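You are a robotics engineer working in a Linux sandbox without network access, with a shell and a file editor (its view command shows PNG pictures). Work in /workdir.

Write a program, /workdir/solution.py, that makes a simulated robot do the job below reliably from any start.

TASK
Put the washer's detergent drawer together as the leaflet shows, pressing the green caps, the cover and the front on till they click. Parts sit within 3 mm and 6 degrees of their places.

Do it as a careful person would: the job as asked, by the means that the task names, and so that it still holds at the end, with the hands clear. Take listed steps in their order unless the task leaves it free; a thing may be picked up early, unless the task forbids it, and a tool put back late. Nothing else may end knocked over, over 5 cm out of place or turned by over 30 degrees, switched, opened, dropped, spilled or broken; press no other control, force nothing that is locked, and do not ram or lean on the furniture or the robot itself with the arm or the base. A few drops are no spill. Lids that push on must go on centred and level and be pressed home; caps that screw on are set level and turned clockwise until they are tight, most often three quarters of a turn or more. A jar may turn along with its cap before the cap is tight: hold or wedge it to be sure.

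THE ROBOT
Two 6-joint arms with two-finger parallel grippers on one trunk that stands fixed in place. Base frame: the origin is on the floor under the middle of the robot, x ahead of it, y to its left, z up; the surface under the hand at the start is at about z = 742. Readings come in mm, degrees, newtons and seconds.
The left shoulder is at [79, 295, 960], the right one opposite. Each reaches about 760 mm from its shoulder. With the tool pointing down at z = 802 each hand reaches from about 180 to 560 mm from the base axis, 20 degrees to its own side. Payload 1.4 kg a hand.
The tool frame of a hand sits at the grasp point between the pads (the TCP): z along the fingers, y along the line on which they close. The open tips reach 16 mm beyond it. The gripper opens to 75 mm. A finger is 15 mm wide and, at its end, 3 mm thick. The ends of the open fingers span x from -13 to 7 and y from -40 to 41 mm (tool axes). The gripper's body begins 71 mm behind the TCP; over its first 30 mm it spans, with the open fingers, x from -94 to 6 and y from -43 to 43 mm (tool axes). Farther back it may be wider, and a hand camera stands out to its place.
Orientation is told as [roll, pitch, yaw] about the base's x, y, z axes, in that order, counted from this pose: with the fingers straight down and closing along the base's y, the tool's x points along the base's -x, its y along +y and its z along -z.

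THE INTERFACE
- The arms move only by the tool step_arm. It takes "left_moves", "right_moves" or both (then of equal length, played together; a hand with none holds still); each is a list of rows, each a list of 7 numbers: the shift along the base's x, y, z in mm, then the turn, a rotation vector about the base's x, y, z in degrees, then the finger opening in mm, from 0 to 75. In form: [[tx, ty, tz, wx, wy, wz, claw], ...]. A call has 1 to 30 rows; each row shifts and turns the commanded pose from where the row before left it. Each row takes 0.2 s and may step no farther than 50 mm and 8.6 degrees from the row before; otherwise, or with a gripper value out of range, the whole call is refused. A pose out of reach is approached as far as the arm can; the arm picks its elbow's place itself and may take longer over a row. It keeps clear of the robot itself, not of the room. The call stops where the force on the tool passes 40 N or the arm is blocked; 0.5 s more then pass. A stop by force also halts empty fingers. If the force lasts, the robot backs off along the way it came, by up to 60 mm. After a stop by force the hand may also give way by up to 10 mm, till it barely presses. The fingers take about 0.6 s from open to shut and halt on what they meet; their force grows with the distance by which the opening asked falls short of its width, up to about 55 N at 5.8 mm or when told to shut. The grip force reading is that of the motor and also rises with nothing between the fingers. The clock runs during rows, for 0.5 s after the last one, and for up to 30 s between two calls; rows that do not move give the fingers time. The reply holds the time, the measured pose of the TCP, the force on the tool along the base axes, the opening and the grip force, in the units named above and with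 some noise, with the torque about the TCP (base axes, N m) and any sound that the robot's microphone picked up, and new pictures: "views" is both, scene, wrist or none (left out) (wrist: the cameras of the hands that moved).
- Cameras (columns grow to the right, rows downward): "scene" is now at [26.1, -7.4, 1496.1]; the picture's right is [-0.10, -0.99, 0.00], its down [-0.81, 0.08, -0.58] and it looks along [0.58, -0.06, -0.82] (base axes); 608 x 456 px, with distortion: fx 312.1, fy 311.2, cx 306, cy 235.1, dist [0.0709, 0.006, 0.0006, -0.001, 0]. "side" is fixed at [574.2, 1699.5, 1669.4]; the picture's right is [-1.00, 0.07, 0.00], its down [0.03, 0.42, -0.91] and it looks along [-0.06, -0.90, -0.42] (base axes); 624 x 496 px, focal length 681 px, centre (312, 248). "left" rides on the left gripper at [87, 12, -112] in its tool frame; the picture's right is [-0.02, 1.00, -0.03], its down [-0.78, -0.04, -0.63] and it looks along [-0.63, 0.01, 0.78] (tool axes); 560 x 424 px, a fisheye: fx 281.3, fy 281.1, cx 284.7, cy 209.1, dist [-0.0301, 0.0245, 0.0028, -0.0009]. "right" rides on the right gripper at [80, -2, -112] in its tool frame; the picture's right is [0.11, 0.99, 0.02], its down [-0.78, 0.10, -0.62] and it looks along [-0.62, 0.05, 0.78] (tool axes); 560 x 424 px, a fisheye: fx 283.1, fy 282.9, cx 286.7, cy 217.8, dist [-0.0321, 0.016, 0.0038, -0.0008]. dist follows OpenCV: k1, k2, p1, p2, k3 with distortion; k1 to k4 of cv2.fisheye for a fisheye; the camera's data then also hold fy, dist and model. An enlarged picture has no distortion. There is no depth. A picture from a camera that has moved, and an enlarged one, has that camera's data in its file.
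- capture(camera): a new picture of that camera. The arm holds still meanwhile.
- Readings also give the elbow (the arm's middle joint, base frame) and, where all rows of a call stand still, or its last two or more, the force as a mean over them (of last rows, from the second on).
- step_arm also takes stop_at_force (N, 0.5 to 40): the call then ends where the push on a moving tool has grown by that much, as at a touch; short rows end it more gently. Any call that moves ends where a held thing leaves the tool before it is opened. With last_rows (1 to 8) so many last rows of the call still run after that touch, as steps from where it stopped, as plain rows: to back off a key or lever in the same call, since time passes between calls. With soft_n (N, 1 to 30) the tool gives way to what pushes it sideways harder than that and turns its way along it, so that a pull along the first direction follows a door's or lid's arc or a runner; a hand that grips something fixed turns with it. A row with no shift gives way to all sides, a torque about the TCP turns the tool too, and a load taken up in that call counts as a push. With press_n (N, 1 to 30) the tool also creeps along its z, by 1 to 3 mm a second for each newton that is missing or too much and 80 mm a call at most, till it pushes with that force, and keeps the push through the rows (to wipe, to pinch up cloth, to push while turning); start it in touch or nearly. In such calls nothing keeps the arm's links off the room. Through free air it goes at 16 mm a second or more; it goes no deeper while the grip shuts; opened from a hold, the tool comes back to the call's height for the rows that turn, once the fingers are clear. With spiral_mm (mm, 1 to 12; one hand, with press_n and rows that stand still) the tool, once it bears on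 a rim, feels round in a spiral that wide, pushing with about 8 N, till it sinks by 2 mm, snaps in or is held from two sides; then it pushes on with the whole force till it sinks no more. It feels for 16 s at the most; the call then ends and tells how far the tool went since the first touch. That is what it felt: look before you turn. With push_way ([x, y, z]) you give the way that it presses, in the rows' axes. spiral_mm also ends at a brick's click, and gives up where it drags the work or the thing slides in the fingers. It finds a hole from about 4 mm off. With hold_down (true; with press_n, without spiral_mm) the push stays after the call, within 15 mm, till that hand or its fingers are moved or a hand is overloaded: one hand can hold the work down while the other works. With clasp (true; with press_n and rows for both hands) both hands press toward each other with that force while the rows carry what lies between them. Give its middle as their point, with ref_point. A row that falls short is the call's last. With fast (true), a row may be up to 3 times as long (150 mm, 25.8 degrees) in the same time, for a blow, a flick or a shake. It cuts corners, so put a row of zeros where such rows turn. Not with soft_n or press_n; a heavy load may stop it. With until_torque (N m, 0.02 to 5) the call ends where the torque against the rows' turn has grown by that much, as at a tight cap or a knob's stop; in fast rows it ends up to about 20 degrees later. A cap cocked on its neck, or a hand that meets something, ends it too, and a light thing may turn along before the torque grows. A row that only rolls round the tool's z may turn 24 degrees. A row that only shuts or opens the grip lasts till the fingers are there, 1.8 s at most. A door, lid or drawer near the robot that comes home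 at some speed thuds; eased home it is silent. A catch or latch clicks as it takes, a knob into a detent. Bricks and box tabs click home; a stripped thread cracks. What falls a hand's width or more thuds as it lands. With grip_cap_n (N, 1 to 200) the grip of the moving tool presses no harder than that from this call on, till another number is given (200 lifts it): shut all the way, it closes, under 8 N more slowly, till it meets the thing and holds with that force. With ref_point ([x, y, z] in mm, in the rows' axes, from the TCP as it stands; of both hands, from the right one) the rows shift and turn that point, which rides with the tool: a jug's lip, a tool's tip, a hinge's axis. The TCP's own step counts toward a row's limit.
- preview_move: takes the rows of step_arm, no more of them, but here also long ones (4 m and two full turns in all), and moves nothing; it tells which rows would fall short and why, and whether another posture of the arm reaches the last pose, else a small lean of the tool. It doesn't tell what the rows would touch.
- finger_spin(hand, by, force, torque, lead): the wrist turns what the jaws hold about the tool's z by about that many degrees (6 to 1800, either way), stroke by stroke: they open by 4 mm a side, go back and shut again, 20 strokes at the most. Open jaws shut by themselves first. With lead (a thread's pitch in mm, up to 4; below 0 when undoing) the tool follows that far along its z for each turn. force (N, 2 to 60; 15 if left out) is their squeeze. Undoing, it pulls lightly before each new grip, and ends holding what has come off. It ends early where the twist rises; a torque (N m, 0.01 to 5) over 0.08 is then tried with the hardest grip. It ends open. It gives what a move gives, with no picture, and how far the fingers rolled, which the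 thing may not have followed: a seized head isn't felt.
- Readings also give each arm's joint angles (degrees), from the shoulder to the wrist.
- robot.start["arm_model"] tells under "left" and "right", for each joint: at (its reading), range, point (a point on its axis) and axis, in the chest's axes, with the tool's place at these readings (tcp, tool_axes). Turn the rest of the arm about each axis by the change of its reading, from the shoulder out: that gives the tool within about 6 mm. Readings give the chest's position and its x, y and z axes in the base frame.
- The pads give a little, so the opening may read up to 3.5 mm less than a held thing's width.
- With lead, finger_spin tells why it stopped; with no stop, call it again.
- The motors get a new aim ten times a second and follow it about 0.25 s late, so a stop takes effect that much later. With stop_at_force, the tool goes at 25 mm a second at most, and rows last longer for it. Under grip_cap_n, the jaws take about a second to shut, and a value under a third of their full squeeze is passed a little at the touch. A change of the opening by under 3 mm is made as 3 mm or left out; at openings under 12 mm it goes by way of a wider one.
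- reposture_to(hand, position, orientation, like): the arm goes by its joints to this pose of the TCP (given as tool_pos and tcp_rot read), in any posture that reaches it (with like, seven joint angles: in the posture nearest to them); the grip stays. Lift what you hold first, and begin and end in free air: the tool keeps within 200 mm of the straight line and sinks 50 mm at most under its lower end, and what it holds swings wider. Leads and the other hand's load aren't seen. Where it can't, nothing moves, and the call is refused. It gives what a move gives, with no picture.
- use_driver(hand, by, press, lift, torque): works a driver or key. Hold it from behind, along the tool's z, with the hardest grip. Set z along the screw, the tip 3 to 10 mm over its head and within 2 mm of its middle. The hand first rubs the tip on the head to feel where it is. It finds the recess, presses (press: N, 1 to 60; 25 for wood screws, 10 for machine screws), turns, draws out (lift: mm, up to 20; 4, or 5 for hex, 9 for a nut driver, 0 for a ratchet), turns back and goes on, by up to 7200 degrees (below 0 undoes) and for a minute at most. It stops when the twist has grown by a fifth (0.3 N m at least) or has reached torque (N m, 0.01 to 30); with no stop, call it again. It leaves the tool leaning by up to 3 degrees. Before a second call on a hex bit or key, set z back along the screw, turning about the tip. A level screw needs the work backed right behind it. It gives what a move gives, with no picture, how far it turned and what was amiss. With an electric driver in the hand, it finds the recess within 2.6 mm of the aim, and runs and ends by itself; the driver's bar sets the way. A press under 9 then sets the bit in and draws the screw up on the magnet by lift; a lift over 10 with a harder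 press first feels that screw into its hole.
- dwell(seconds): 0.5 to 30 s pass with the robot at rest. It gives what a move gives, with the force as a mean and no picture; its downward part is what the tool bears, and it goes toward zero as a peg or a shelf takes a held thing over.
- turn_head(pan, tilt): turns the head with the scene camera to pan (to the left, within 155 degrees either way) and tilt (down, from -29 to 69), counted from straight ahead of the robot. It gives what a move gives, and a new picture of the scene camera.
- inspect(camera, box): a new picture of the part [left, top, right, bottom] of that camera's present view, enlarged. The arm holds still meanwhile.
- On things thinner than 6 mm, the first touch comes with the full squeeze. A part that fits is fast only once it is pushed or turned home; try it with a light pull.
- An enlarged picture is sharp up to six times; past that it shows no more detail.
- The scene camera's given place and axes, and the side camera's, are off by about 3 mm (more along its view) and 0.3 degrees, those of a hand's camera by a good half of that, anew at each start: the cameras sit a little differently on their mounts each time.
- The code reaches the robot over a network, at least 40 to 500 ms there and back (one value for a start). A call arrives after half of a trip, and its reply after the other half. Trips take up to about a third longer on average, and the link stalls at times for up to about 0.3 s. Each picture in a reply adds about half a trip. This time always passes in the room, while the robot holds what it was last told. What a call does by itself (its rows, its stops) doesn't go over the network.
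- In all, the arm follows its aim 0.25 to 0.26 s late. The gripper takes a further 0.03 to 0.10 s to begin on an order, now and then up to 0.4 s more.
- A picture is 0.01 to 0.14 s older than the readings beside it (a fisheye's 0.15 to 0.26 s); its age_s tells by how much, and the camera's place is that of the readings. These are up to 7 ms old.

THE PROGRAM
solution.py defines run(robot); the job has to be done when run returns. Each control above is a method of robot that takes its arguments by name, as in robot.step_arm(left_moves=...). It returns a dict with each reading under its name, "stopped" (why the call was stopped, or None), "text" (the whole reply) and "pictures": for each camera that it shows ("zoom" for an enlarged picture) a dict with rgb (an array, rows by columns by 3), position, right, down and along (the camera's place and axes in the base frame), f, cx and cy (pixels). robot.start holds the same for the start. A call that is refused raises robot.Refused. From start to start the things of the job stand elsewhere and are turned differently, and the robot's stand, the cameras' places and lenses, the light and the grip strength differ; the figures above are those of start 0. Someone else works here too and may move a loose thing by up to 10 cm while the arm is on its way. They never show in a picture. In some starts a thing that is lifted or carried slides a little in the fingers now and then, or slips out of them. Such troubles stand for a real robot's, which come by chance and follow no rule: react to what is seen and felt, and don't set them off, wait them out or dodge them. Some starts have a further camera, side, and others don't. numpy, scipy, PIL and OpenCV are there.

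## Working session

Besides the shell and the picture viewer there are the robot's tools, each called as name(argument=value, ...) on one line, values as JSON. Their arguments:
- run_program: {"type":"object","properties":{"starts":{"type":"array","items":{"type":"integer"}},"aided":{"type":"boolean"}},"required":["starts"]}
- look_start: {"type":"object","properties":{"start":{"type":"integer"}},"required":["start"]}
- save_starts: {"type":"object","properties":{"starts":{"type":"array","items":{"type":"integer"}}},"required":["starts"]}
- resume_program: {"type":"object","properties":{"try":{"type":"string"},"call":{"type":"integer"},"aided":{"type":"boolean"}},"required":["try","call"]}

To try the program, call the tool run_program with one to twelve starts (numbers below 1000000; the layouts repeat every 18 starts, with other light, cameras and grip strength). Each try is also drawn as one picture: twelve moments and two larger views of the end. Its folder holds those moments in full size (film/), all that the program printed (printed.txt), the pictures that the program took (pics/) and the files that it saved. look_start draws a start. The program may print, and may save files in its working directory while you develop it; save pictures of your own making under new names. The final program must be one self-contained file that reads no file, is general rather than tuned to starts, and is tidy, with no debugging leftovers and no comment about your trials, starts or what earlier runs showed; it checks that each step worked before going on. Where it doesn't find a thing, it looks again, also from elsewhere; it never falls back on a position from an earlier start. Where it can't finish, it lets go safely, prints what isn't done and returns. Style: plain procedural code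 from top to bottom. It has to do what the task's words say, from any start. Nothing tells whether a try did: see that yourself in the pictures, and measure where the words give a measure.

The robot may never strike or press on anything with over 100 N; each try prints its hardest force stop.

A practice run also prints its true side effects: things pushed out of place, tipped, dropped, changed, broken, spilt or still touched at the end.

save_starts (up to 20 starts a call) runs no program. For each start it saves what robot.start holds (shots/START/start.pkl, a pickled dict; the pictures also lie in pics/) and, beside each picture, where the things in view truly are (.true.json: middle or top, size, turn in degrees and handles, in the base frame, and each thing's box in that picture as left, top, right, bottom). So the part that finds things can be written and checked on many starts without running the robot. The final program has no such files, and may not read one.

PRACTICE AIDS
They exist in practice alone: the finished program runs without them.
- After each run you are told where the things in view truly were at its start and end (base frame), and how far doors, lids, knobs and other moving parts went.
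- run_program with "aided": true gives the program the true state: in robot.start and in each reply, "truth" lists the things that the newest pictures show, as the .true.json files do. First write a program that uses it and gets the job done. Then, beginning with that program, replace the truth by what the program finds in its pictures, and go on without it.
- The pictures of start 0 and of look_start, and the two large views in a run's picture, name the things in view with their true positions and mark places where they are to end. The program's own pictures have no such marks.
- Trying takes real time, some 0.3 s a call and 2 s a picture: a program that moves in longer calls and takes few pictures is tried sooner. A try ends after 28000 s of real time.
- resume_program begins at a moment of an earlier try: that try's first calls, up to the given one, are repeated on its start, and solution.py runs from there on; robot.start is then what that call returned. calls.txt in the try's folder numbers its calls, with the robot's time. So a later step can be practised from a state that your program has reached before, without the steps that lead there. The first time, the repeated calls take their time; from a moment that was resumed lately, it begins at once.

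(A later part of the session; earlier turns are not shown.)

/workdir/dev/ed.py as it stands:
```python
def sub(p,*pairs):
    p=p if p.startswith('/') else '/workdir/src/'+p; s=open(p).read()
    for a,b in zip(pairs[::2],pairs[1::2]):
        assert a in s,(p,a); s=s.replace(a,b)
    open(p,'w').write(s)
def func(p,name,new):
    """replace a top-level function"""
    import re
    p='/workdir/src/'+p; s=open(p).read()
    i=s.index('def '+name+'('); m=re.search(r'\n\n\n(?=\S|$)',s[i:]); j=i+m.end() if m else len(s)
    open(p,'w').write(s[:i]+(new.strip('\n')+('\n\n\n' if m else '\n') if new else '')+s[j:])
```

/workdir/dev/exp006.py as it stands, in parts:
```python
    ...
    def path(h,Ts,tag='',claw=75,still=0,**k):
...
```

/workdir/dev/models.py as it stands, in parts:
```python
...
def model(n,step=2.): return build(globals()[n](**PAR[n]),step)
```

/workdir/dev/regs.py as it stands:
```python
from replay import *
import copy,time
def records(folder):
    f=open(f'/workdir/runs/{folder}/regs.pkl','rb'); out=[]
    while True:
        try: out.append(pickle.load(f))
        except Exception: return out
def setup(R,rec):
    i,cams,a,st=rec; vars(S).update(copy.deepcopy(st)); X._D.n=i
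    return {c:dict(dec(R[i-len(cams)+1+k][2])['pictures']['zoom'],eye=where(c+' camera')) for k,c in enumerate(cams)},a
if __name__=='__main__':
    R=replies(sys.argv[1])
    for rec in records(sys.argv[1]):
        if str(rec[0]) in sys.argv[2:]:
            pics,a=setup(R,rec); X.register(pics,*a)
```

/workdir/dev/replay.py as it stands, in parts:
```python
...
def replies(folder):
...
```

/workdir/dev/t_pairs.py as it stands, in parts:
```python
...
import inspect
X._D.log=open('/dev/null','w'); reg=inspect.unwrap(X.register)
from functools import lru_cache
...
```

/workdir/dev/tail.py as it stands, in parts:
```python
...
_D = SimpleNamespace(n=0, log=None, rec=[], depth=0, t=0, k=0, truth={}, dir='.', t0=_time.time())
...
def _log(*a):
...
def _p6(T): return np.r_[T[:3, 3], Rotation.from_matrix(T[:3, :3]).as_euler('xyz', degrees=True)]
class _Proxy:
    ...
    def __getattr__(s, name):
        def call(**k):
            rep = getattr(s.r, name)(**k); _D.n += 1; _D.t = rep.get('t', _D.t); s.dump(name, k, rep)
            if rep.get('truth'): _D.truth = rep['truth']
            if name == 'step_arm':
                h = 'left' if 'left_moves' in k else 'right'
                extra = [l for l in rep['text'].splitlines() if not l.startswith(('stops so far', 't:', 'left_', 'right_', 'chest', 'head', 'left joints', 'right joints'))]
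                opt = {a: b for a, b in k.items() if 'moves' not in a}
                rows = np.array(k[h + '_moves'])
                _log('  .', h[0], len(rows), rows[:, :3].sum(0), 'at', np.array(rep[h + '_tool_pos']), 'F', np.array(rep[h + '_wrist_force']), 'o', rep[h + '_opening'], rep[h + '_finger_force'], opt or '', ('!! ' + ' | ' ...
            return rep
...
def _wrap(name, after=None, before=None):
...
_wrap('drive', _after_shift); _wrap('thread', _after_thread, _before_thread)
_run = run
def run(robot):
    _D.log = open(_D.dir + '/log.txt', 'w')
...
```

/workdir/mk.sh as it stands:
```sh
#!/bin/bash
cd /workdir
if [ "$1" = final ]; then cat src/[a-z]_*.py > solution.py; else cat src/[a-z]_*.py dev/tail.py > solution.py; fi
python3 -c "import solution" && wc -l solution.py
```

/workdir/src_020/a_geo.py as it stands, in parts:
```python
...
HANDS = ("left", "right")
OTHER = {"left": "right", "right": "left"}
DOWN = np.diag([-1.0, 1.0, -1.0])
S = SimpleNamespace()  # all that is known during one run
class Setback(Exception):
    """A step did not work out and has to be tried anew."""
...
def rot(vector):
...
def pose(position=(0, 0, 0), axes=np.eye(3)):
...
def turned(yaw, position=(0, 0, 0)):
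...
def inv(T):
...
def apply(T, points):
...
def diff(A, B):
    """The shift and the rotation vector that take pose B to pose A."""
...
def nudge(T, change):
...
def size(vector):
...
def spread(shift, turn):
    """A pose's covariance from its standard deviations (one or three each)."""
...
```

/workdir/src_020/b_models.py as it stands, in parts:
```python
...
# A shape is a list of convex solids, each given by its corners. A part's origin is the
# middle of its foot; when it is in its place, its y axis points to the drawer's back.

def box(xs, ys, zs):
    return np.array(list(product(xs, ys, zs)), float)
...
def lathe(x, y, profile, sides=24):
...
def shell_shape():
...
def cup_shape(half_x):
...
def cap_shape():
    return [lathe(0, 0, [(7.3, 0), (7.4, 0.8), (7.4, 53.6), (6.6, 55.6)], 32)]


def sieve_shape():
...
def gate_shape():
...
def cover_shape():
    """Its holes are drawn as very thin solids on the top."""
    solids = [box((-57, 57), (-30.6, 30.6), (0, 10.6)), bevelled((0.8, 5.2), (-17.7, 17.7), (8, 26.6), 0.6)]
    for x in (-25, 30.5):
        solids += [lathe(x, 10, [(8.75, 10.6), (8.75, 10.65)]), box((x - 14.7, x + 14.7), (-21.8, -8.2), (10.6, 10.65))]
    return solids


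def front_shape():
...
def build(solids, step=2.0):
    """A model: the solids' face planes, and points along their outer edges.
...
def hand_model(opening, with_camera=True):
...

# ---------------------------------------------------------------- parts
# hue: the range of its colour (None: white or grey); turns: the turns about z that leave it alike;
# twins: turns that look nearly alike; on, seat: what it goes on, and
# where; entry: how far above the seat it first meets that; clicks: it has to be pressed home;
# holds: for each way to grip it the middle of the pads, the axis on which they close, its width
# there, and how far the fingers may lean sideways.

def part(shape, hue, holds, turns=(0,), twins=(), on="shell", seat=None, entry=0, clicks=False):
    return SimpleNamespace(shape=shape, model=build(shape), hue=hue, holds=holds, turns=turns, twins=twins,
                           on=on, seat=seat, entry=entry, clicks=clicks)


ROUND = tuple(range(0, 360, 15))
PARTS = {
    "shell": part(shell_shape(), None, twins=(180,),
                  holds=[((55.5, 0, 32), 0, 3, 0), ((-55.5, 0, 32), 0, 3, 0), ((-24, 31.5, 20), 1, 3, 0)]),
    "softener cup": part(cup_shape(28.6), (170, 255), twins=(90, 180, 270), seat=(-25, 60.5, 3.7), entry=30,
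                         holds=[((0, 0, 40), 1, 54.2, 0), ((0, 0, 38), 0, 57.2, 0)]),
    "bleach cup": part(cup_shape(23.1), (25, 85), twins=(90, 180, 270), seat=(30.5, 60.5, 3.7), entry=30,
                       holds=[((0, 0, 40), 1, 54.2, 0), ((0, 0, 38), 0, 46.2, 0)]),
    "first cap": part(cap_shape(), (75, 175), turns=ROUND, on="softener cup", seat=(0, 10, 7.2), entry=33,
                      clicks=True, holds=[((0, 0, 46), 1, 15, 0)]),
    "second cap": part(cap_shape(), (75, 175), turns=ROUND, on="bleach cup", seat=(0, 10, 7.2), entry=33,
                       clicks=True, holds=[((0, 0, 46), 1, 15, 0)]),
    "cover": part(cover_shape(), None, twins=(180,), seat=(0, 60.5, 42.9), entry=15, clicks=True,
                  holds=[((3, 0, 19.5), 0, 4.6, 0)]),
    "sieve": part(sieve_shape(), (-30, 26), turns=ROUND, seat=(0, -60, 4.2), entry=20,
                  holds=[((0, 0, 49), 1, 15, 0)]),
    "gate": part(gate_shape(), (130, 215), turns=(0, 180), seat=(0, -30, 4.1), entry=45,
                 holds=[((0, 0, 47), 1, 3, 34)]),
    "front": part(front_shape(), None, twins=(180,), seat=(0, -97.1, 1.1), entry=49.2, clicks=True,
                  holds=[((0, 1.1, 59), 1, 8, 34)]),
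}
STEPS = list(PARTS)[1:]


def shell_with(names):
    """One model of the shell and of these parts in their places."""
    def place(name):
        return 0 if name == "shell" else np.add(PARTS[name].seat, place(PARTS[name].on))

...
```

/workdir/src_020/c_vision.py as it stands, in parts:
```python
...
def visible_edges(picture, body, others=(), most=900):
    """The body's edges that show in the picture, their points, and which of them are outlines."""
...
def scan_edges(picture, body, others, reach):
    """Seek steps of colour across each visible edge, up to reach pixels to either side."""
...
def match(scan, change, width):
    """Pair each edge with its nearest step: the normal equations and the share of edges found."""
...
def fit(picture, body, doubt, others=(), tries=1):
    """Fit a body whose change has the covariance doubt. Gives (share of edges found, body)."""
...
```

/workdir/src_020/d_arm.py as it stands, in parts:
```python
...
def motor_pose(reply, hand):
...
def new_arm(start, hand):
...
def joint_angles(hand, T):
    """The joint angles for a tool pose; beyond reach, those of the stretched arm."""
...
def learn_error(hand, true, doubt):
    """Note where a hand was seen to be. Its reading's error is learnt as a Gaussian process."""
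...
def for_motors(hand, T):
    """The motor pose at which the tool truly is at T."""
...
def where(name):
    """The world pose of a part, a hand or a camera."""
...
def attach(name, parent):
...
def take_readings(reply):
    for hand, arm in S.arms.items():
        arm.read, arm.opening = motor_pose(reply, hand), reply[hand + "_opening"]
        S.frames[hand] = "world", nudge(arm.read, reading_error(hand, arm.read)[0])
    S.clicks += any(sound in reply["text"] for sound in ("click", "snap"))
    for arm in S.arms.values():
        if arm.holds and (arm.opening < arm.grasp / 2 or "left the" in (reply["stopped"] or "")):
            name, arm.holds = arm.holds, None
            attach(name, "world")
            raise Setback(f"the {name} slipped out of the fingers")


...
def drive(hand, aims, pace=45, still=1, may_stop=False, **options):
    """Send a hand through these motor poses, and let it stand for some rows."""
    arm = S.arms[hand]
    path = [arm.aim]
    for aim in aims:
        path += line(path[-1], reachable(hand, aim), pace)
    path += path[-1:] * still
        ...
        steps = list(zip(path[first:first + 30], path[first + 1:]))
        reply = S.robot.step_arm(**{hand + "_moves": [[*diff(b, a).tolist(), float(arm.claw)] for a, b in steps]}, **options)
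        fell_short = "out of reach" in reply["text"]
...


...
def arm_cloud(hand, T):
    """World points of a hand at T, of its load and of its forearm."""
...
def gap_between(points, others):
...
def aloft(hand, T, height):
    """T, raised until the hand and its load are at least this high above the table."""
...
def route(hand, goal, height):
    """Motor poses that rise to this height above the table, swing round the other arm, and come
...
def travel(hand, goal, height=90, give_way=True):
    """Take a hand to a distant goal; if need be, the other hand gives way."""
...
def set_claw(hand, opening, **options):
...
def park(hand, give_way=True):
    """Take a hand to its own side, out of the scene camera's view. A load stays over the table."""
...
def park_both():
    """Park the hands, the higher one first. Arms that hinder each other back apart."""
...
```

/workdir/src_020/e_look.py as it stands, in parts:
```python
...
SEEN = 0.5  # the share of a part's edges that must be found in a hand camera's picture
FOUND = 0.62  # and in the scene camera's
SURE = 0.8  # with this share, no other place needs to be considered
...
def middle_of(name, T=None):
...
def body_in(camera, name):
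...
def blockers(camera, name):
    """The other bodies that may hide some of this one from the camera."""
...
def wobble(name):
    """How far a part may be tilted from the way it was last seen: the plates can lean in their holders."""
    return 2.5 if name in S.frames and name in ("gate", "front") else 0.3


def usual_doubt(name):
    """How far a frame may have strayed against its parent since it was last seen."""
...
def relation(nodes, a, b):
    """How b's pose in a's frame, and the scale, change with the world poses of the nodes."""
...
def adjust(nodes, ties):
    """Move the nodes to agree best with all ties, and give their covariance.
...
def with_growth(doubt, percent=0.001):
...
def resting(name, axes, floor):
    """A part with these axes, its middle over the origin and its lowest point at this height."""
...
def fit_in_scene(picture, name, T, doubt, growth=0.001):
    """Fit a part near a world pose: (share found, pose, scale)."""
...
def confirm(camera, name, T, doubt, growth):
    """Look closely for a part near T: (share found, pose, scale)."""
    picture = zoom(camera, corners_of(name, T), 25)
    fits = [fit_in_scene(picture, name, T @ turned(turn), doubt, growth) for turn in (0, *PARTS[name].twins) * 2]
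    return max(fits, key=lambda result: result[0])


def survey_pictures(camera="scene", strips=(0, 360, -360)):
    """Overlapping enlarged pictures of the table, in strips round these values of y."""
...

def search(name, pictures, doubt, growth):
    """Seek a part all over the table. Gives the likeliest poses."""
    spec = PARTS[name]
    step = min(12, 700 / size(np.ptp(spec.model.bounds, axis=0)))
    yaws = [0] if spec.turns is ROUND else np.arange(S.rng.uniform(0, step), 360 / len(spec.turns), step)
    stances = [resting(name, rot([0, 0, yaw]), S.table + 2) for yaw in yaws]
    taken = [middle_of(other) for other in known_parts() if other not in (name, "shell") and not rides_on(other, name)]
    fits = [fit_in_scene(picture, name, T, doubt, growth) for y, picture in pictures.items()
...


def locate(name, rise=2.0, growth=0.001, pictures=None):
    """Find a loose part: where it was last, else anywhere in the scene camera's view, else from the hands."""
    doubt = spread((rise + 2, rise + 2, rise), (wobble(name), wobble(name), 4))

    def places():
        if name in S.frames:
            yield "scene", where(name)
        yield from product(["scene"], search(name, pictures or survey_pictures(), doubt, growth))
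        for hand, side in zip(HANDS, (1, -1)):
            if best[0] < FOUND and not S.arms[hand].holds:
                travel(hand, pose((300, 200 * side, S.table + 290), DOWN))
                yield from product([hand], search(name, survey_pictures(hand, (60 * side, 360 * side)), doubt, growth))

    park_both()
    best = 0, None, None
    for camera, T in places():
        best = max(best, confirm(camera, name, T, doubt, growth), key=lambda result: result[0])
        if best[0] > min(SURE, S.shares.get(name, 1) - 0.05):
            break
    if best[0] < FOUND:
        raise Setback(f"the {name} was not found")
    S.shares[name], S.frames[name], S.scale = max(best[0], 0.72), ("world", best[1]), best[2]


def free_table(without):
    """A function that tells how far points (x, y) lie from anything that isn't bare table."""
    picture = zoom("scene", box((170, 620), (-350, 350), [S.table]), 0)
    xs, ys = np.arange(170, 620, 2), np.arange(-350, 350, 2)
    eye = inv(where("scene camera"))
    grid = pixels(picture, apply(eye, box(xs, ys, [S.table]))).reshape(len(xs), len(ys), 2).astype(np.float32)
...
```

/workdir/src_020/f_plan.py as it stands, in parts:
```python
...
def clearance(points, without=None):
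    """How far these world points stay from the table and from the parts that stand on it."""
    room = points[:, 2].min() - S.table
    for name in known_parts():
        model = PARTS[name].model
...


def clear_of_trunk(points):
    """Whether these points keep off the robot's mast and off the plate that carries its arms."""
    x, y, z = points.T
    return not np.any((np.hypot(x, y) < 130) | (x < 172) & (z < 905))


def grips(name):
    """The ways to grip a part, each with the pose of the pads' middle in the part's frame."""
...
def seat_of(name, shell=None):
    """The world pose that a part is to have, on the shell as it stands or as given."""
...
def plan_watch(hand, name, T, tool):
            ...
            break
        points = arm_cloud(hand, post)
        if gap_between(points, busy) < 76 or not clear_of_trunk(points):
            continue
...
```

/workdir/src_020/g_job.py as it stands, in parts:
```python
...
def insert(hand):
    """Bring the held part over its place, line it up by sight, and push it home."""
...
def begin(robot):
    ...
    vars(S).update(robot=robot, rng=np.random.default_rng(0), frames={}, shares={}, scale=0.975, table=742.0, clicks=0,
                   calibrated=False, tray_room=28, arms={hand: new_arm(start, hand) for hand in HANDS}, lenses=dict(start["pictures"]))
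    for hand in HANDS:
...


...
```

```bash
cd /workdir && python3 - <<'E'
import sys; sys.path.insert(0,'dev')
from ed import *
func('e_look.py','register','''
def associate(pictures, order, nodes, priors):
    """Tie bodies to cameras one by one; each tie narrows down the search for the next.

    order lists (least share, camera, body). Gives the shares of the ties, and the nodes' covariance."""
    fits, ties, shares = {}, {}, {}

    def tie(camera, name, body, width):
        scan = scan_edges(pictures[camera], body, blockers(camera, name), 6)
        if scan:
            H, g, shares[camera, name] = match(scan, np.zeros(7), width)
            ties[camera, name] = camera + " camera", name, body[1], body[2], H, g

    covariance = adjust(nodes, priors)
    for least, camera, name in order:
        if (camera, name) in ties:
            continue
        J, expected = relation(nodes, camera + " camera", name), body_in(camera, name)
        doubt = J @ covariance @ J.T + with_growth(spread(0.7, 0.4))
        tries = int(np.clip(np.trace(doubt[:3, :3]) ** 0.5 / 2, 1, 8))
        fits.setdefault((camera, name), []).append(fit(pictures[camera], expected, doubt, blockers(camera, name), tries))
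        for found, body in sorted(fits[camera, name], key=lambda result: -result[0]):
            change = diff(body[1], expected[1])
            if found > least and change @ np.linalg.solve(doubt[:6, :6], change) < 28:
                tie(camera, name, body, 1)
                covariance = adjust(nodes, priors + list(ties.values()))
                break
    for width in (1.5, 1, 1):
        for camera, name in list(ties):
            tie(camera, name, body_in(camera, name), width)
        covariance = adjust(nodes, priors + list(ties.values()))
    return shares, covariance


def register(pictures, names, doubts=None, growth=0.001):
    """Fit the named bodies in all pictures at once, and update them and the hands.

    Gives for each the best share of its edges that a picture showed."""
    nodes = []
    for name in [camera + " camera" for camera in pictures] + list(names):
        while name != "world" and name not in nodes:
            nodes.append(name)
            name = S.frames[name][0]
    priors = []
    for name in nodes:
        doubt = with_growth(doubts[name] if name in (doubts or {}) else usual_doubt(name), growth * len(nodes) ** 0.5)
        priors.append((S.frames[name][0], name, S.frames[name][1], S.scale, np.linalg.inv(doubt), np.zeros(7)))
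    pairs = [(camera, name) for name in names for camera in pictures]
    frames, scale, suspects, outcomes = S.frames, S.scale, [], []
    # A false fit shuts out true ones. So while a pair is left over, the weakest fit is put off till last.
    for _ in range(3):
        S.frames, S.scale = dict(frames), scale
        order = [(least, *pair) for least in (SURE, 0.7, 0.6, SEEN) for pair in pairs if pair not in suspects]
        shares, covariance = associate(pictures, order + [(SEEN, *pair) for pair in suspects], nodes, priors)
        outcomes.append((shares, covariance, S.frames, S.scale))
        left_over = [len(visible_edges(pictures[camera], body_in(camera, name), blockers(camera, name))[0])
                     for camera, name in pairs if (camera, name) not in shares]
        if len(shares) < 3 or max(left_over, default=0) < 80:
            break
        suspects.append(min(set(shares) - set(suspects), key=shares.get))
    shares, covariance, S.frames, S.scale = max(outcomes, key=lambda outcome: sum(outcome[0].values()))
    for hand in {camera for camera, name in shares if name in PARTS and S.frames[name][0] != camera}:
        k = 6 * nodes.index(hand)
        learn_error(hand, where(hand), covariance[k:k + 6, k:k + 6])
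    return {name: max(shares.get((camera, name), 0) for camera in pictures) for name in names}
''')
E
./mk.sh; cat > dev/t_cov.py <<'E'
from t_pairs import *
rng=np.random.default_rng(1); full=shell_with(STEPS[:4]); bare=shell_with([])
for fo in sys.argv[1:]:
    R=replies(fo); rec=[r for r in records(fo) if len(r[1])==2 and r[2][0][-1]=='cover'][0]
    for mode in (0,1):
        out=[]; t=time.time(); rng=np.random.default_rng(1)
        for k in range(4):
            pics,a=setup(R,rec); PARTS['shell'].model=full if mode else bare
            if mode:
                for m in STEPS[:4]: del S.frames[m]
            if k:
                for m in HANDS:
                    d=usual_doubt(m); S.frames[m]=S.frames[m][0],nudge(S.frames[m][1],rng.multivariate_normal(np.zeros(6),d))
            sh=reg(pics,*a); out.append(str(X._p6(inv(seat_of('cover'))@where('cover'))[:3])+'%.2f'%sh['shell'])
        print(fo[-2:],mode,*out,'%.0fs'%(time.time()-t),flush=True)
E
cd dev; (python3 t_cov.py 020_start{58,49,50,51,54,55} > /tmp/p1.txt &  python3 t_cov.py 020_start{56,60,61,62,64,71} > /tmp/p2.txt; wait); cat /tmp/p1.txt /tmp/p2.txt | tr -s ' '
```

```text
1611 solution.py
58 0 [ 3.3 1.8 35.9]0.78 [ 3.3 1.8 35.9]0.78 [ 3.3 1.7 36.0]0.78 [ 3.3 1.8 35.9]0.78 69s
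58 1 [ 3.3 1.8 35.8]0.78 [ 3.3 1.8 35.8]0.78 [ 3.3 1.8 35.8]0.78 [ 3.3 1.8 35.8]0.78 51s
49 0 [ 4.3 7.4 35.6]0.78 [ 4.3 7.4 35.6]0.78 [ 4.2 7.4 35.6]0.78 [ 4.3 7.4 35.6]0.78 32s
49 1 [ 4.2 7.2 35.6]0.78 [ 4.3 7.2 35.6]0.78 [ 4.2 7.2 35.7]0.78 [ 4.3 7.2 35.6]0.78 32s
50 0 [-3.1 -5.2 35.1]0.84 [-3.1 -5.2 35.1]0.84 [-3.1 -5.2 35.1]0.84 [-3.1 -5.2 35.1]0.84 22s
50 1 [-3.2 -5.0 34.8]0.80 [-3.2 -5.0 34.8]0.80 [-3.2 -5.1 34.8]0.80 [-3.2 -5.1 34.8]0.80 19s
51 0 [ -2.1 -11.8 41.7]0.78 [ -2.2 -11.8 41.6]0.78 [ -2.1 -11.8 41.7]0.78 [ -2.1 -11.8 41.7]0.78 32s
51 1 [ -2.4 -11.8 41.5]0.78 [ -2.4 -11.8 41.4]0.79 [ -2.3 -11.8 41.5]0.79 [ -2.3 -11.8 41.5]0.79 23s
54 0 [ 0.6 -6.2 40.6]0.86 [ 0.6 -6.2 40.6]0.86 [ 0.6 -6.2 40.6]0.86 [ 0.6 -6.2 40.6]0.86 3s
54 1 [ 0.6 -6.1 40.4]0.84 [ 0.6 -6.1 40.4]0.84 [ 0.5 -6.1 40.4]0.84 [ 0.5 -6.1 40.4]0.84 4s
55 0 [ 3.2 -9.1 41.9]0.83 [ 3.2 -9.1 41.9]0.83 [ 3.1 -9.1 41.9]0.83 [ 3.1 -9.1 41.9]0.83 10s
55 1 [ 3.0 -9.0 41.6]0.78 [ 3.0 -9.0 41.6]0.77 [ 2.9 -9.0 41.6]0.77 [ 2.9 -9.0 41.6]0.77 11s
56 0 [-1.8 -6.7 40.0]0.86 [-1.8 -6.7 40.0]0.86 [-1.8 -6.7 40.0]0.86 [-1.8 -6.7 40.0]0.86 13s
56 1 [-1.9 -6.6 39.7]0.85 [-1.9 -6.6 39.7]0.85 [-1.9 -6.6 39.8]0.85 [-1.9 -6.6 39.7]0.85 16s
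60 0 [-1.4 8.3 40.0]0.75 [-1.4 8.3 40.0]0.75 [-1.4 8.2 40.0]0.75 [-1.5 8.3 40.0]0.75 26s
60 1 [-1.2 8.2 39.8]0.77 [-1.2 8.2 39.9]0.77 [-1.3 8.2 39.9]0.77 [-1.4 8.2 39.9]0.77 29s
61 0 [ 0.3 6.9 40.3]0.80 [ 0.3 6.9 40.3]0.80 [ 0.4 6.9 40.2]0.80 [ 0.3 6.9 40.3]0.80 24s
61 1 [ 0.3 6.7 40.1]0.79 [ 0.3 6.7 40.1]0.79 [ 0.4 6.8 40.0]0.80 [ 0.3 6.7 40.1]0.80 30s
62 0 [-0.7 -8.3 36.0]0.84 [-0.7 -8.3 36.0]0.84 [-0.8 -8.3 36.0]0.84 [-0.7 -8.3 36.0]0.84 13s
62 1 [-0.7 -8.3 35.9]0.83 [-0.8 -8.3 35.9]0.83 [-0.8 -8.3 35.9]0.83 [-0.8 -8.3 35.9]0.83 14s
64 0 [-4.1 -8.2 36.4]0.83 [-4.1 -8.2 36.4]0.83 [-4.1 -8.2 36.4]0.83 [-4.1 -8.2 36.3]0.83 17s
64 1 [-4.4 -8.1 35.9]0.81 [-4.4 -8.1 35.9]0.81 [-4.4 -8.1 35.9]0.81 [-4.4 -8.1 35.9]0.81 23s
71 0 [ 1.6 -0.4 39.6]0.76 [ 1.6 -0.4 39.6]0.76 [ 1.6 -0.4 39.6]0.76 [ 1.6 -0.4 39.6]0.76 29s
71 1 [ 1.6 -0.3 39.5]0.77 [ 1.6 -0.2 39.5]0.78 [ 1.7 -0.3 39.5]0.78 [ 1.6 -0.3 39.5]0.77 39s
```

```bash
cd /workdir && grep -h "robot's body" runs/0[12]*/log.txt | cut -c1-100 | head; cat > dev/t_self.py <<'E'
from regs import *
import glob
res=[]
for fo in sorted(glob.glob('/workdir/runs/020_*'))+sorted(glob.glob('/workdir/runs/019_*')):
    fo=fo.split('/')[-1]; R=replies(fo); S.arms={h:new_arm(R[0][2],h) for h in HANDS}
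    for i,(n,k,r) in enumerate(R):
        if n!='step_arm': continue
        h='left' if 'left_moves' in k else 'right'; T=motor_pose(r,h); q=joint_angles(h,T)
        p=apply(T,hand_model(75).cloud)-S.arms[h].base
        up=rot([0,0,q[0]])@(np.array([20,0,0])[:,None]+rot([0,q[1],0])@np.c_[np.zeros((9,2)),np.linspace(0,160,9)].T)
        d=np.linalg.norm(p*[1,1,0]+np.maximum(p*[0,0,1],0),axis=1)
        res.append((d.min(),gap_between(p,up.T),fo[-2:],i,"body" in r['text'],p[d.argmin()],q))
res.sort(key=lambda r:r[0])
for r in res[:16]+[r for r in res[16:] if r[4]]: print('%.0f %.0f'%r[:2],*r[2:])
E
cd dev; python3 t_self.py
```

```text
[506   865s]    . l 30 [-137.6  258.8   39.9] at [212.6 285.4 856.3] F [ 3.6 -2.8  0.8] o 13.6 43.3 
[507   866s]    . l 13 [-55.0 103.5  16.0] at [212.7 285.8 856.1] F [ 1.1 -2.8 -0.3] o 13.6 43.6  !!
[508   867s]    . l 30 [-62.7 234.2  94.0] at [212.5 285.7 856.5] F [ 1.9 -5.4 -2.9] o 13.6 43.2  !!
[509   868s]    . l 5 [-0.2 -0.4 34.7] at [212.6 285.7 856.4] F [ 1.1 -1.6 -1.7] o 13.6 43.4  !! lef
[510   869s]    . l 30 [-62.6 234.3  93.7] at [212.6 285.7 856.4] F [ 1.0 -1.9 -2.9] o 13.6 43.5  !!
[511   870s]    . l 5 [-0.1 -0.3 34.8] at [212.6 285.7 856.4] F [ 0.8 -1.4 -0.7] o 13.6 43.2  !! lef
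[512   871s]    . l 30 [-62.6 234.3  93.7] at [212.6 285.7 856.4] F [ 1.7 -2.0 -1.9] o 13.6 43.5  !!
[513   872s]    . l 5 [-0.1 -0.3 34.8] at [212.6 285.7 856.4] F [ 0.6 -1.5 -1.7] o 13.6 43.6  !! lef
[514   873s]    . l 30 [-62.6 234.3  93.7] at [212.6 285.7 856.4] F [ 1.5 -0.9 -1.6] o 13.6 43.7  !!
[515   874s]    . l 5 [-0.1 -0.3 34.8] at [212.6 285.7 856.4] F [ 1.3 -1.4 -1.4] o 13.6 43.5  !! lef
41 26 58 114 False [38.1  5.9 14.3] [ 42.0 -48.5 133.6  58.7 -21.4 -23.5]
41 26 58 115 False [38.3  6.4 14.4] [ 42.8 -48.4 133.6  58.7 -21.5 -23.6]
49 35 46 291 False [ 42.9 -23.2   0.4] [  8.7 -33.5 134.9  85.7  51.5 101.5]
49 35 46 290 False [ 42.9 -23.1   0.5] [  8.6 -33.3 134.8  85.8  51.5 101.7]
53 46 44 369 False [ 21.7 -47.5   6.8] [ -4.0 -45.0 138.0  80.3  51.9  81.0]
57 42 60 319 True [ 44.9 -11.6  32.7] [-18.4 -42.7 124.4  65.0 -11.3 -12.6]
59 44 44 430 False [48.1 22.6 25.8] [  3.5 -47.4 125.8  65.9  20.2  25.3]
62 48 40 82 False [ 47.9  40.1 -13.9] [  9.7 -27.2 135.9  77.7 -51.3 -98.1]
62 48 40 83 False [ 47.9  40.1 -13.9] [  9.7 -27.2 135.9  77.7 -51.3 -98.1]
69 51 44 214 False [ 65.1 -22.5   2.5] [  4.3 -55.6 137.0  70.8 -47.8 -60.4]
69 53 47 335 False [65.4 -3.8 22.7] [ 21.6 -27.1 127.4  88.6  50.3 101.0]
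69 55 52 73 False [49.7 48.5 -9.8] [ 10.7 -29.0 135.6  76.5 -54.6 -96.1]
70 55 52 72 False [50.3 48.3 -7.4] [ 10.1 -29.0 135.3  76.4 -54.0 -94.3]
70 55 61 109 False [40.0 41.7 39.6] [ 37.6 -41.2 127.1  54.2  -4.1  -4.4]
70 55 61 108 False [41.0 40.9 39.6] [ 36.3 -41.1 127.0  54.2  -3.9  -4.3]
73 60 60 324 False [68.2 17.6 20.8] [-26.3 -47.8 126.1  80.1  34.7  55.0]
```

```bash
cd /workdir && for p in "softener cup" "bleach cup" "first cap" "second cap" cover sieve gate front shell; do echo -n "$p: "; for f in runs/020_*; do grep "CONFIRM $p" $f/log.txt | awk -F'[][]' '{print $2, $6}' | python3 -c "
import sys
v=[max(map(float,l.split('s ')[1].split(','))) for l in sys.stdin if int(l.split()[0])<60]
print(max(v),end=' ')"; done; echo; done; grep -h "search" runs/020_start49/log.txt
```

```text
softener cup: 0.92 0.92 0.9 0.89 0.94 0.88 0.9 0.92 0.91 0.94 0.88 0.91 
bleach cup: 0.89 0.83 0.83 0.93 0.83 0.87 0.86 0.93 0.91 0.92 0.88 0.88 
first cap: 0.95 0.94 0.93 0.93 0.91 0.91 0.9 0.93 0.94 0.96 0.89 0.92 
second cap: 0.94 0.9 0.92 0.93 0.93 0.89 0.88 0.92 0.87 0.89 0.85 0.88 
cover: 0.86 0.85 0.84 0.92 0.86 0.88 0.87 0.87 0.84 0.88 0.9 0.87 
sieve: 0.94 0.92 0.9 0.92 0.89 0.9 0.93 0.91 0.91 0.94 0.93 0.92 
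gate: 0.91 0.92 0.91 0.93 0.89 0.89 0.91 0.92 0.92 0.94 0.88 0.88 
front: 0.87 0.76 0.75 0.79 0.78 0.75 0.76 0.72 0.71 0.84 0.71 0.78 
shell: 0.91 0.89 0.78 0.88 0.84 0.88 0.81 0.8 0.91 0.87 0.9 0.85 
[  8    11s]   search shell 1 (27.3s)
[ 25    78s]   search softener cup 2 (2.6s)
[ 26    78s]   search bleach cup 1 (6.9s)
[ 27    78s]   search first cap 4 (0.6s)
[ 28    78s]   search second cap 4 (0.7s)
[ 29    78s]   search cover 2 (6.6s)
[ 30    78s]   search sieve 1 (0.8s)
[ 31    78s]   search gate 4 (1.9s)
[ 32    78s]   search front 4 (11.8s)
```

```bash
cd /workdir && python3 - <<'E'
import sys; sys.path.insert(0,'dev')
from ed import *
s=open('src/b_models.py').read()
i=s.index('# ---------------------------------------------------------------- parts'); j=s.index('STEPS = list')
s=s[:i]+'''# ---------------------------------------------------------------- parts

def part(shape, hue, holds, turns=(0,), twins=(), toppled=(), on="shell", seat=None, entry=0, clicks=False):
    """What is known of a part beforehand.

    hue: the range of its colour (None: white or grey).
    holds: for each way to grip it the middle of the pads, the axis on which they close,
        its width there, and how far the fingers may slant sideways.
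    turns: the turns about z that leave it alike; twins: rotations that leave it nearly so.
    toppled: rotations that lay it on its side.
    on, seat: what it goes on, and where; entry: how far above the seat it first meets that.
    clicks: it has to be pressed home."""
    return SimpleNamespace(shape=shape, model=build(shape), hue=hue, holds=holds, turns=turns, twins=twins,
                           toppled=toppled, on=on, seat=seat, entry=entry, clicks=clicks)


def cup(half_x, hue, x):
    return part(cup_shape(half_x), hue, [((0, 0, 40), 1, 54.2, 0), ((0, 0, 38), 0, 2 * half_x, 0)],
                twins=[(0, 0, 90), (0, 0, 180), (0, 0, 270)], toppled=[(90, 0, 0), (0, 90, 0)],
                seat=(x, 60.5, 3.7), entry=30)


def cap(on):
    return part(cap_shape(), (75, 175), [((0, 0, 46), 1, 15, 0)], turns=ROUND, twins=[(180, 0, 0)],
                toppled=[(90, 0, 0)], on=on, seat=(0, 10, 7.2), entry=33, clicks=True)


ROUND = tuple(range(0, 360, 15))
PARTS = {
    "shell": part(shell_shape(), None, [((55.5, 0, 32), 0, 3, 0), ((-55.5, 0, 32), 0, 3, 0), ((-24, 31.5, 20), 1, 3, 0)],
                  twins=[(0, 0, 180)]),
    "softener cup": cup(28.6, (170, 255), -25),
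    "bleach cup": cup(23.1, (25, 85), 30.5),
    "first cap": cap("softener cup"),
    "second cap": cap("bleach cup"),
    "cover": part(cover_shape(), None, [((3, 0, 19.5), 0, 4.6, 0)], twins=[(0, 0, 180)],
                  seat=(0, 60.5, 42.9), entry=15, clicks=True),
    "sieve": part(sieve_shape(), (-30, 26), [((0, 0, 49), 1, 15, 0)], turns=ROUND, toppled=[(108, 0, 0), (90, 0, 0)],
                  seat=(0, -60, 4.2), entry=20),
    "gate": part(gate_shape(), (130, 215), [((0, 0, 47), 1, 3, 34)], turns=(0, 180),
                 seat=(0, -30, 4.1), entry=45),
    "front": part(front_shape(), None, [((0, 1.1, 59), 1, 8, 34)], twins=[(0, 0, 180)],
                  seat=(0, -97.1, 1.1), entry=49.2, clicks=True),
}
'''+s[j:]
open('src/b_models.py','w').write(s)
sub('b_models.py','''    return [lathe(0, 0, [(7.3, 0), (7.4, 0.8), (7.4, 53.6), (6.6, 55.6)], 32)]''',
'''    return [lathe(0, 0, [(7.3, 0), (7.4, 0.8), (7.4, 53.6), (6.6, 55.6)], 32), lathe(0, 0, [(5.4, 0), (5.4, -0.05)])]''',
'''    """Its holes are drawn as very thin solids on the top."""
''','',
'''# middle of its foot; when it is in its place, its y axis points to the drawer's back.
''','''# middle of its foot; when it is in its place, its y axis points to the drawer's back.
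# A hole is drawn as a very thin solid on its face.
''')
sub('d_arm.py','''            attach(name, "world")
            raise Setback(f"the {name} slipped''','''            attach(name, "world")
            S.fallen.add(name)
            raise Setback(f"the {name} slipped''')
sub('e_look.py','''    """How far a part may be tilted from the way it was last seen: the plates can lean in their holders."""
    return 2.5 if''','''    """How far a part may be tilted from the way it is expected to lie. The plates can lean in their holders."""
    return 5 if name in S.fallen else 2.5 if''',
'''    fits = [fit_in_scene(picture, name, T @ turned(turn), doubt, growth) for turn in (0, *PARTS[name].twins) * 2]
''','''    middle = middle_of(name, np.eye(4))
    fits = [fit_in_scene(picture, name, T @ pose(middle, rot(turn)) @ pose(-middle), doubt, growth)
            for turn in [(0, 0, 0), *PARTS[name].twins] * 2 if (T[:3, :3] @ rot(turn))[2, 2] > -0.8]
''',
'''def search(name, pictures, doubt, growth):
    """Seek a part all over the table. Gives the likeliest poses."""
    spec = PARTS[name]
    step = min(12, 700 / size(np.ptp(spec.model.bounds, axis=0)))
    yaws = [0] if spec.turns is ROUND else np.arange(S.rng.uniform(0, step), 360 / len(spec.turns), step)
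    stances = [resting(name, rot([0, 0, yaw]), S.table + 2) for yaw in yaws]
''','''def search(name, tilt, pictures, doubt, growth):
    """Seek a part all over the table, upright or tilted by this rotation. Gives the likeliest poses."""
    spec = PARTS[name]
    step = min(12, 700 / size(np.ptp(spec.model.bounds, axis=0)))
    yaws = np.arange(S.rng.uniform(0, step), 360 if any(tilt) else 360 / len(spec.turns), step)
    stances = [resting(name, rot([0, 0, yaw]) @ rot(tilt), S.table + 2) for yaw in yaws]
''')
func('e_look.py','locate','''
def locate(name, rise=2.0, growth=0.001, pictures=None):
    """Find a loose part: where it was last, else anywhere in the scene camera's view, else from the hands."""
    rise += 2 * (name in S.fallen)
    doubt = spread((rise + 2, rise + 2, rise), (wobble(name), wobble(name), 4))

    def anywhere(camera, views):
        for tilt in [(0, 0, 0), *PARTS[name].toppled]:
            yield from product([camera], search(name, tilt, views, doubt, growth))

    def places():
        if name in S.frames:
            yield "scene", where(name)
        yield from anywhere("scene", pictures or survey_pictures())
        for hand, side in zip(HANDS, (1, -1)):
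            if best[0] < FOUND and not S.arms[hand].holds:
                travel(hand, pose((300, 200 * side, S.table + 290), DOWN))
                yield from anywhere(hand, survey_pictures(hand, (60 * side, 360 * side)))

    park_both()
    best = 0, None, None
    for camera, T in places():
        best = max(best, confirm(camera, name, T, doubt, growth), key=lambda result: result[0])
        if best[0] > min(SURE, S.shares.get(name, 1) - 0.05):
            break
    if best[0] < FOUND:
        raise Setback(f"the {name} was not found")
    S.shares[name], S.frames[name], S.scale = max(best[0], 0.72), ("world", best[1]), best[2]
''')
sub('f_plan.py','''    room = points[:, 2].min() - S.table
''','''    room = points[:, 2].min() - S.table + 3
''','''How far these world points stay from the table and from the parts that stand on it."""''','''How far these world points stay from the parts on the table, and from more than a light touch on it."""''')
func('f_plan.py','clear_of_trunk','''
def clear_of_trunk(points):
    """Whether these points keep off the robot's mast, its shoulders and the plate that carries them."""
    x, y, z = points.T
    shoulders = min(np.linalg.norm(points - arm.base, axis=1).min() for arm in S.arms.values())
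    return shoulders > 80 and not np.any((np.hypot(x, y) < 130) | (x < 172) & (z < 905))
''')
sub('f_plan.py','''        points = arm_cloud(hand, post)
        if gap_between(points, busy) < 76 or not clear_of_trunk(points):''','''        if gap_between(arm_cloud(hand, post), busy) < 76 or not clear_of_trunk(arm_cloud(hand, for_motors(hand, post))):''')
sub('g_job.py','calibrated=False,','calibrated=False, fallen=set(),')
sub('/workdir/dev/tail.py','''_run = run
''','''def _inject(hand):
    arm = S.arms[hand]; name = arm.holds
    if name in _D.drops:
        _D.drops.remove(name); r = np.random.default_rng()
        g = aloft(hand, seat_of(name) @ turned(arm.put.turn) @ inv(S.frames[name][1]), 80)
        way = route(hand, g, 90) or (park(OTHER[hand], False), route(hand, g, 90))[1]
        drive(hand, way[:int(len(way) * r.uniform(0.35, 0.8))]); _log('INJECTED DROP', name, _p6(where(name)))
        drive(hand, [nudge(arm.aim, np.r_[0, 0, 0, r.normal(0, _D.tilt, 2), 0])])
        set_claw(hand, arm.opening + 14); set_claw(hand, 0)
_D.drops = []; _D.tilt = 5
if _os.path.exists('/workdir/dev/inject.py'): exec(open('/workdir/dev/inject.py').read())
_wrap('insert', lambda *a, **k: None, _inject)
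_run = run
''')
E
cat > dev/inject.py <<'E'
_D.drops = ['bleach cup', 'first cap', 'cover', 'sieve']; _D.tilt = 12
E
./mk.sh
```

```text
1642 solution.py
```

run_program(starts=[57,59,63,65])

```text
start 57: the program ran to its end; ended at 1799 s after 754 calls; force stops 0; side effects: none; picture: runs/021_start57/film.png
truly, at the start (base frame, mm): detergent drawer shell middle [607.0, -43.0, 766.0], turned -99.0 degrees; softener cup middle [510.0, 246.0, 768.0], turned 85.0 degrees; bleach cup middle [556.0, 309.0, 768.0], turned -122.0 degrees; liquid gate middle [565.0, -257.0, 776.0], turned -61.0 degrees; powder sieve middle [443.0, 260.0, 775.0], turned 31.0 degrees; siphon cap middle [474.0, 362.0, 773.0], turned 141.0 degrees; siphon cap middle [463.0, 296.0, 773.0], turned -51.0 degrees; cup cover middle [522.0, -284.0, 759.0], turned -69.0 degrees; drawer front middle [633.0, -268.0, 778.0], turned -82.0 degrees; grey panel tray middle [569.0, -277.0, 750.0], turned -82.0 degrees; green t-shirt middle [583.0, 598.0, 777.0], its own corners (two of the hem, then the upper outer ends) [[503.0, 600.0, 745.0], [578.0, 620.0, 744.0], [605.0, 500.0, 743.0], [521.0, 668.0, 745.0]], the middle of its top edge [679.0, 549.0, 744.0], 17% lying open; grey cup tray middle [507.0, 275.0, 751.0], turned -110.0 degrees
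truly, at the end (base frame, mm): detergent drawer shell middle [363.0, -5.0, 766.0], turned -137.0 degrees; softener cup middle [421.0, -31.0, 768.0], turned -137.0 degrees; bleach cup middle [381.0, -67.0, 768.0], turned -137.0 degrees; liquid gate middle [565.0, -257.0, 776.0], turned -61.0 degrees; powder sieve middle [443.0, 259.0, 775.0], turned 31.0 degrees; siphon cap middle [473.0, 362.0, 773.0], turned 141.0 degrees; siphon cap middle [298.0, 218.0, 769.0], turned 97.0 degrees; cup cover middle [522.0, -284.0, 759.0], turned -69.0 degrees; drawer front middle [633.0, -268.0, 778.0], turned -82.0 degrees
Stopped because the first cap does not go in. Not fitted: first cap, second cap, cover, sieve, gate, front.
calls 754 cpu 170s wall 2018s

start 59: the program ran to its end; ended at 328 s after 152 calls; force stops 0; side effects: none; picture: runs/021_start59/film.png
truly, at the start (base frame, mm): detergent drawer shell middle [538.0, 49.0, 760.0], turned -180.0 degrees; softener cup middle [510.0, 285.0, 762.0], turned -169.0 degrees; bleach cup middle [491.0, 354.0, 762.0], turned -81.0 degrees; liquid gate middle [537.0, -191.0, 769.0], turned 81.0 degrees; powder sieve middle [451.0, 257.0, 768.0], turned -14.0 degrees; siphon cap middle [427.0, 337.0, 766.0], turned -82.0 degrees; siphon cap middle [429.0, 296.0, 766.0], turned -133.0 degrees; cup cover middle [446.0, -174.0, 752.0], turned 84.0 degrees; drawer front middle [568.0, -197.0, 771.0], turned -92.0 degrees; grey cup tray middle [484.0, 312.0, 744.0], turned -76.0 degrees; grey panel tray middle [504.0, -195.0, 743.0], turned -92.0 degrees
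truly, at the end (base frame, mm): 
Stopped because the bleach cup cannot be gripped where it lies. Not fitted: bleach cup, first cap, second cap, cover, sieve, gate, front.
calls 152 cpu 130s wall 445s

start 63: the program ran to its end; ended at 1120 s after 459 calls; force stops 0; side effects: none; picture: runs/021_start63/film.png
truly, at the start (base frame, mm): detergent drawer shell middle [518.0, -97.0, 770.0], turned -7.0 degrees; softener cup middle [538.0, 125.0, 772.0], turned 168.0 degrees; bleach cup middle [552.0, 205.0, 772.0], turned -173.0 degrees; liquid gate middle [459.0, -352.0, 779.0], turned 86.0 degrees; powder sieve middle [473.0, 140.0, 779.0], turned 72.0 degrees; siphon cap middle [487.0, 225.0, 776.0], turned -47.0 degrees; siphon cap middle [494.0, 194.0, 776.0], turned -178.0 degrees; cup cover middle [391.0, -365.0, 763.0], turned 78.0 degrees; drawer front middle [506.0, -355.0, 781.0], turned -94.0 degrees; grey panel tray middle [442.0, -351.0, 754.0], turned -94.0 degrees; green t-shirt middle [607.0, 503.0, 782.0], its own corners (two of the hem, then the upper outer ends) [[528.0, 516.0, 750.0], [605.0, 525.0, 748.0], [613.0, 402.0, 747.0], [556.0, 581.0, 749.0]], the middle of its top edge [693.0, 439.0, 748.0], 17% lying open; grey cup tray middle [517.0, 184.0, 755.0], turned -105.0 degrees; carousel arm middle [481.0, 505.0, 582.0], turned -89.0 degrees
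truly, at the end (base frame, mm): detergent drawer shell middle [314.0, 14.0, 770.0], turned 50.0 degrees; softener cup middle [337.0, 223.0, 768.0], turned 135.0 degrees; bleach cup middle [288.0, 73.0, 772.0], turned 50.0 degrees; liquid gate middle [473.0, -349.0, 779.0], turned 85.0 degrees; powder sieve middle [473.0, 140.0, 779.0], turned 72.0 degrees; siphon cap middle [273.0, 285.0, 753.0], turned 80.0 degrees; siphon cap middle [494.0, 194.0, 776.0], turned -178.0 degrees; cup cover middle [402.0, -361.0, 763.0], turned 77.0 degrees; drawer front middle [518.0, -353.0, 781.0], turned -95.0 degrees; grey panel tray middle [454.0, -348.0, 754.0], turned -95.0 degrees
Stopped because the first cap cannot be gripped where it lies. Not fitted: first cap, second cap, cover, sieve, gate, front.
calls 459 cpu 371s wall 1416s

start 65: the program ran to its end; ended at 425 s after 207 calls; force stops 0; side effects: none; picture: runs/021_start65/film.png
truly, at the start (base frame, mm): detergent drawer shell middle [454.0, 86.0, 757.0], turned 144.0 degrees; softener cup middle [526.0, 249.0, 759.0], turned -143.0 degrees; bleach cup middle [566.0, 324.0, 759.0], turned -154.0 degrees; liquid gate middle [505.0, -183.0, 767.0], turned 31.0 degrees; powder sieve middle [457.0, 278.0, 766.0], turned -97.0 degrees; siphon cap middle [490.0, 352.0, 764.0], turned -102.0 degrees; siphon cap middle [476.0, 326.0, 764.0], turned -69.0 degrees; cup cover middle [489.0, -122.0, 750.0], turned -167.0 degrees; drawer front middle [530.0, -224.0, 769.0], turned -149.0 degrees; grey cup tray middle [515.0, 298.0, 742.0], turned -106.0 degrees; grey panel tray middle [496.0, -169.0, 741.0], turned -149.0 degrees
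truly, at the end (base frame, mm): detergent drawer shell middle [339.0, 1.0, 757.0], turned -135.0 degrees; softener cup middle [397.0, -25.0, 759.0], turned -135.0 degrees; bleach cup middle [359.0, -61.0, 759.0], turned -135.0 degrees; liquid gate middle [505.0, -183.0, 767.0], turned 31.0 degrees; powder sieve middle [456.0, 278.0, 766.0], turned -97.0 degrees; siphon cap middle [488.0, 351.0, 764.0], turned -102.0 degrees; siphon cap middle [421.0, 51.0, 740.0], turned 106.0 degrees; cup cover middle [489.0, -122.0, 750.0], turned -167.0 degrees; drawer front middle [530.0, -224.0, 769.0], turned -149.0 degrees
Stopped because the first cap cannot be gripped where it lies. Not fitted: first cap, second cap, cover, sieve, gate, front.
calls 207 cpu 150s wall 548s
```

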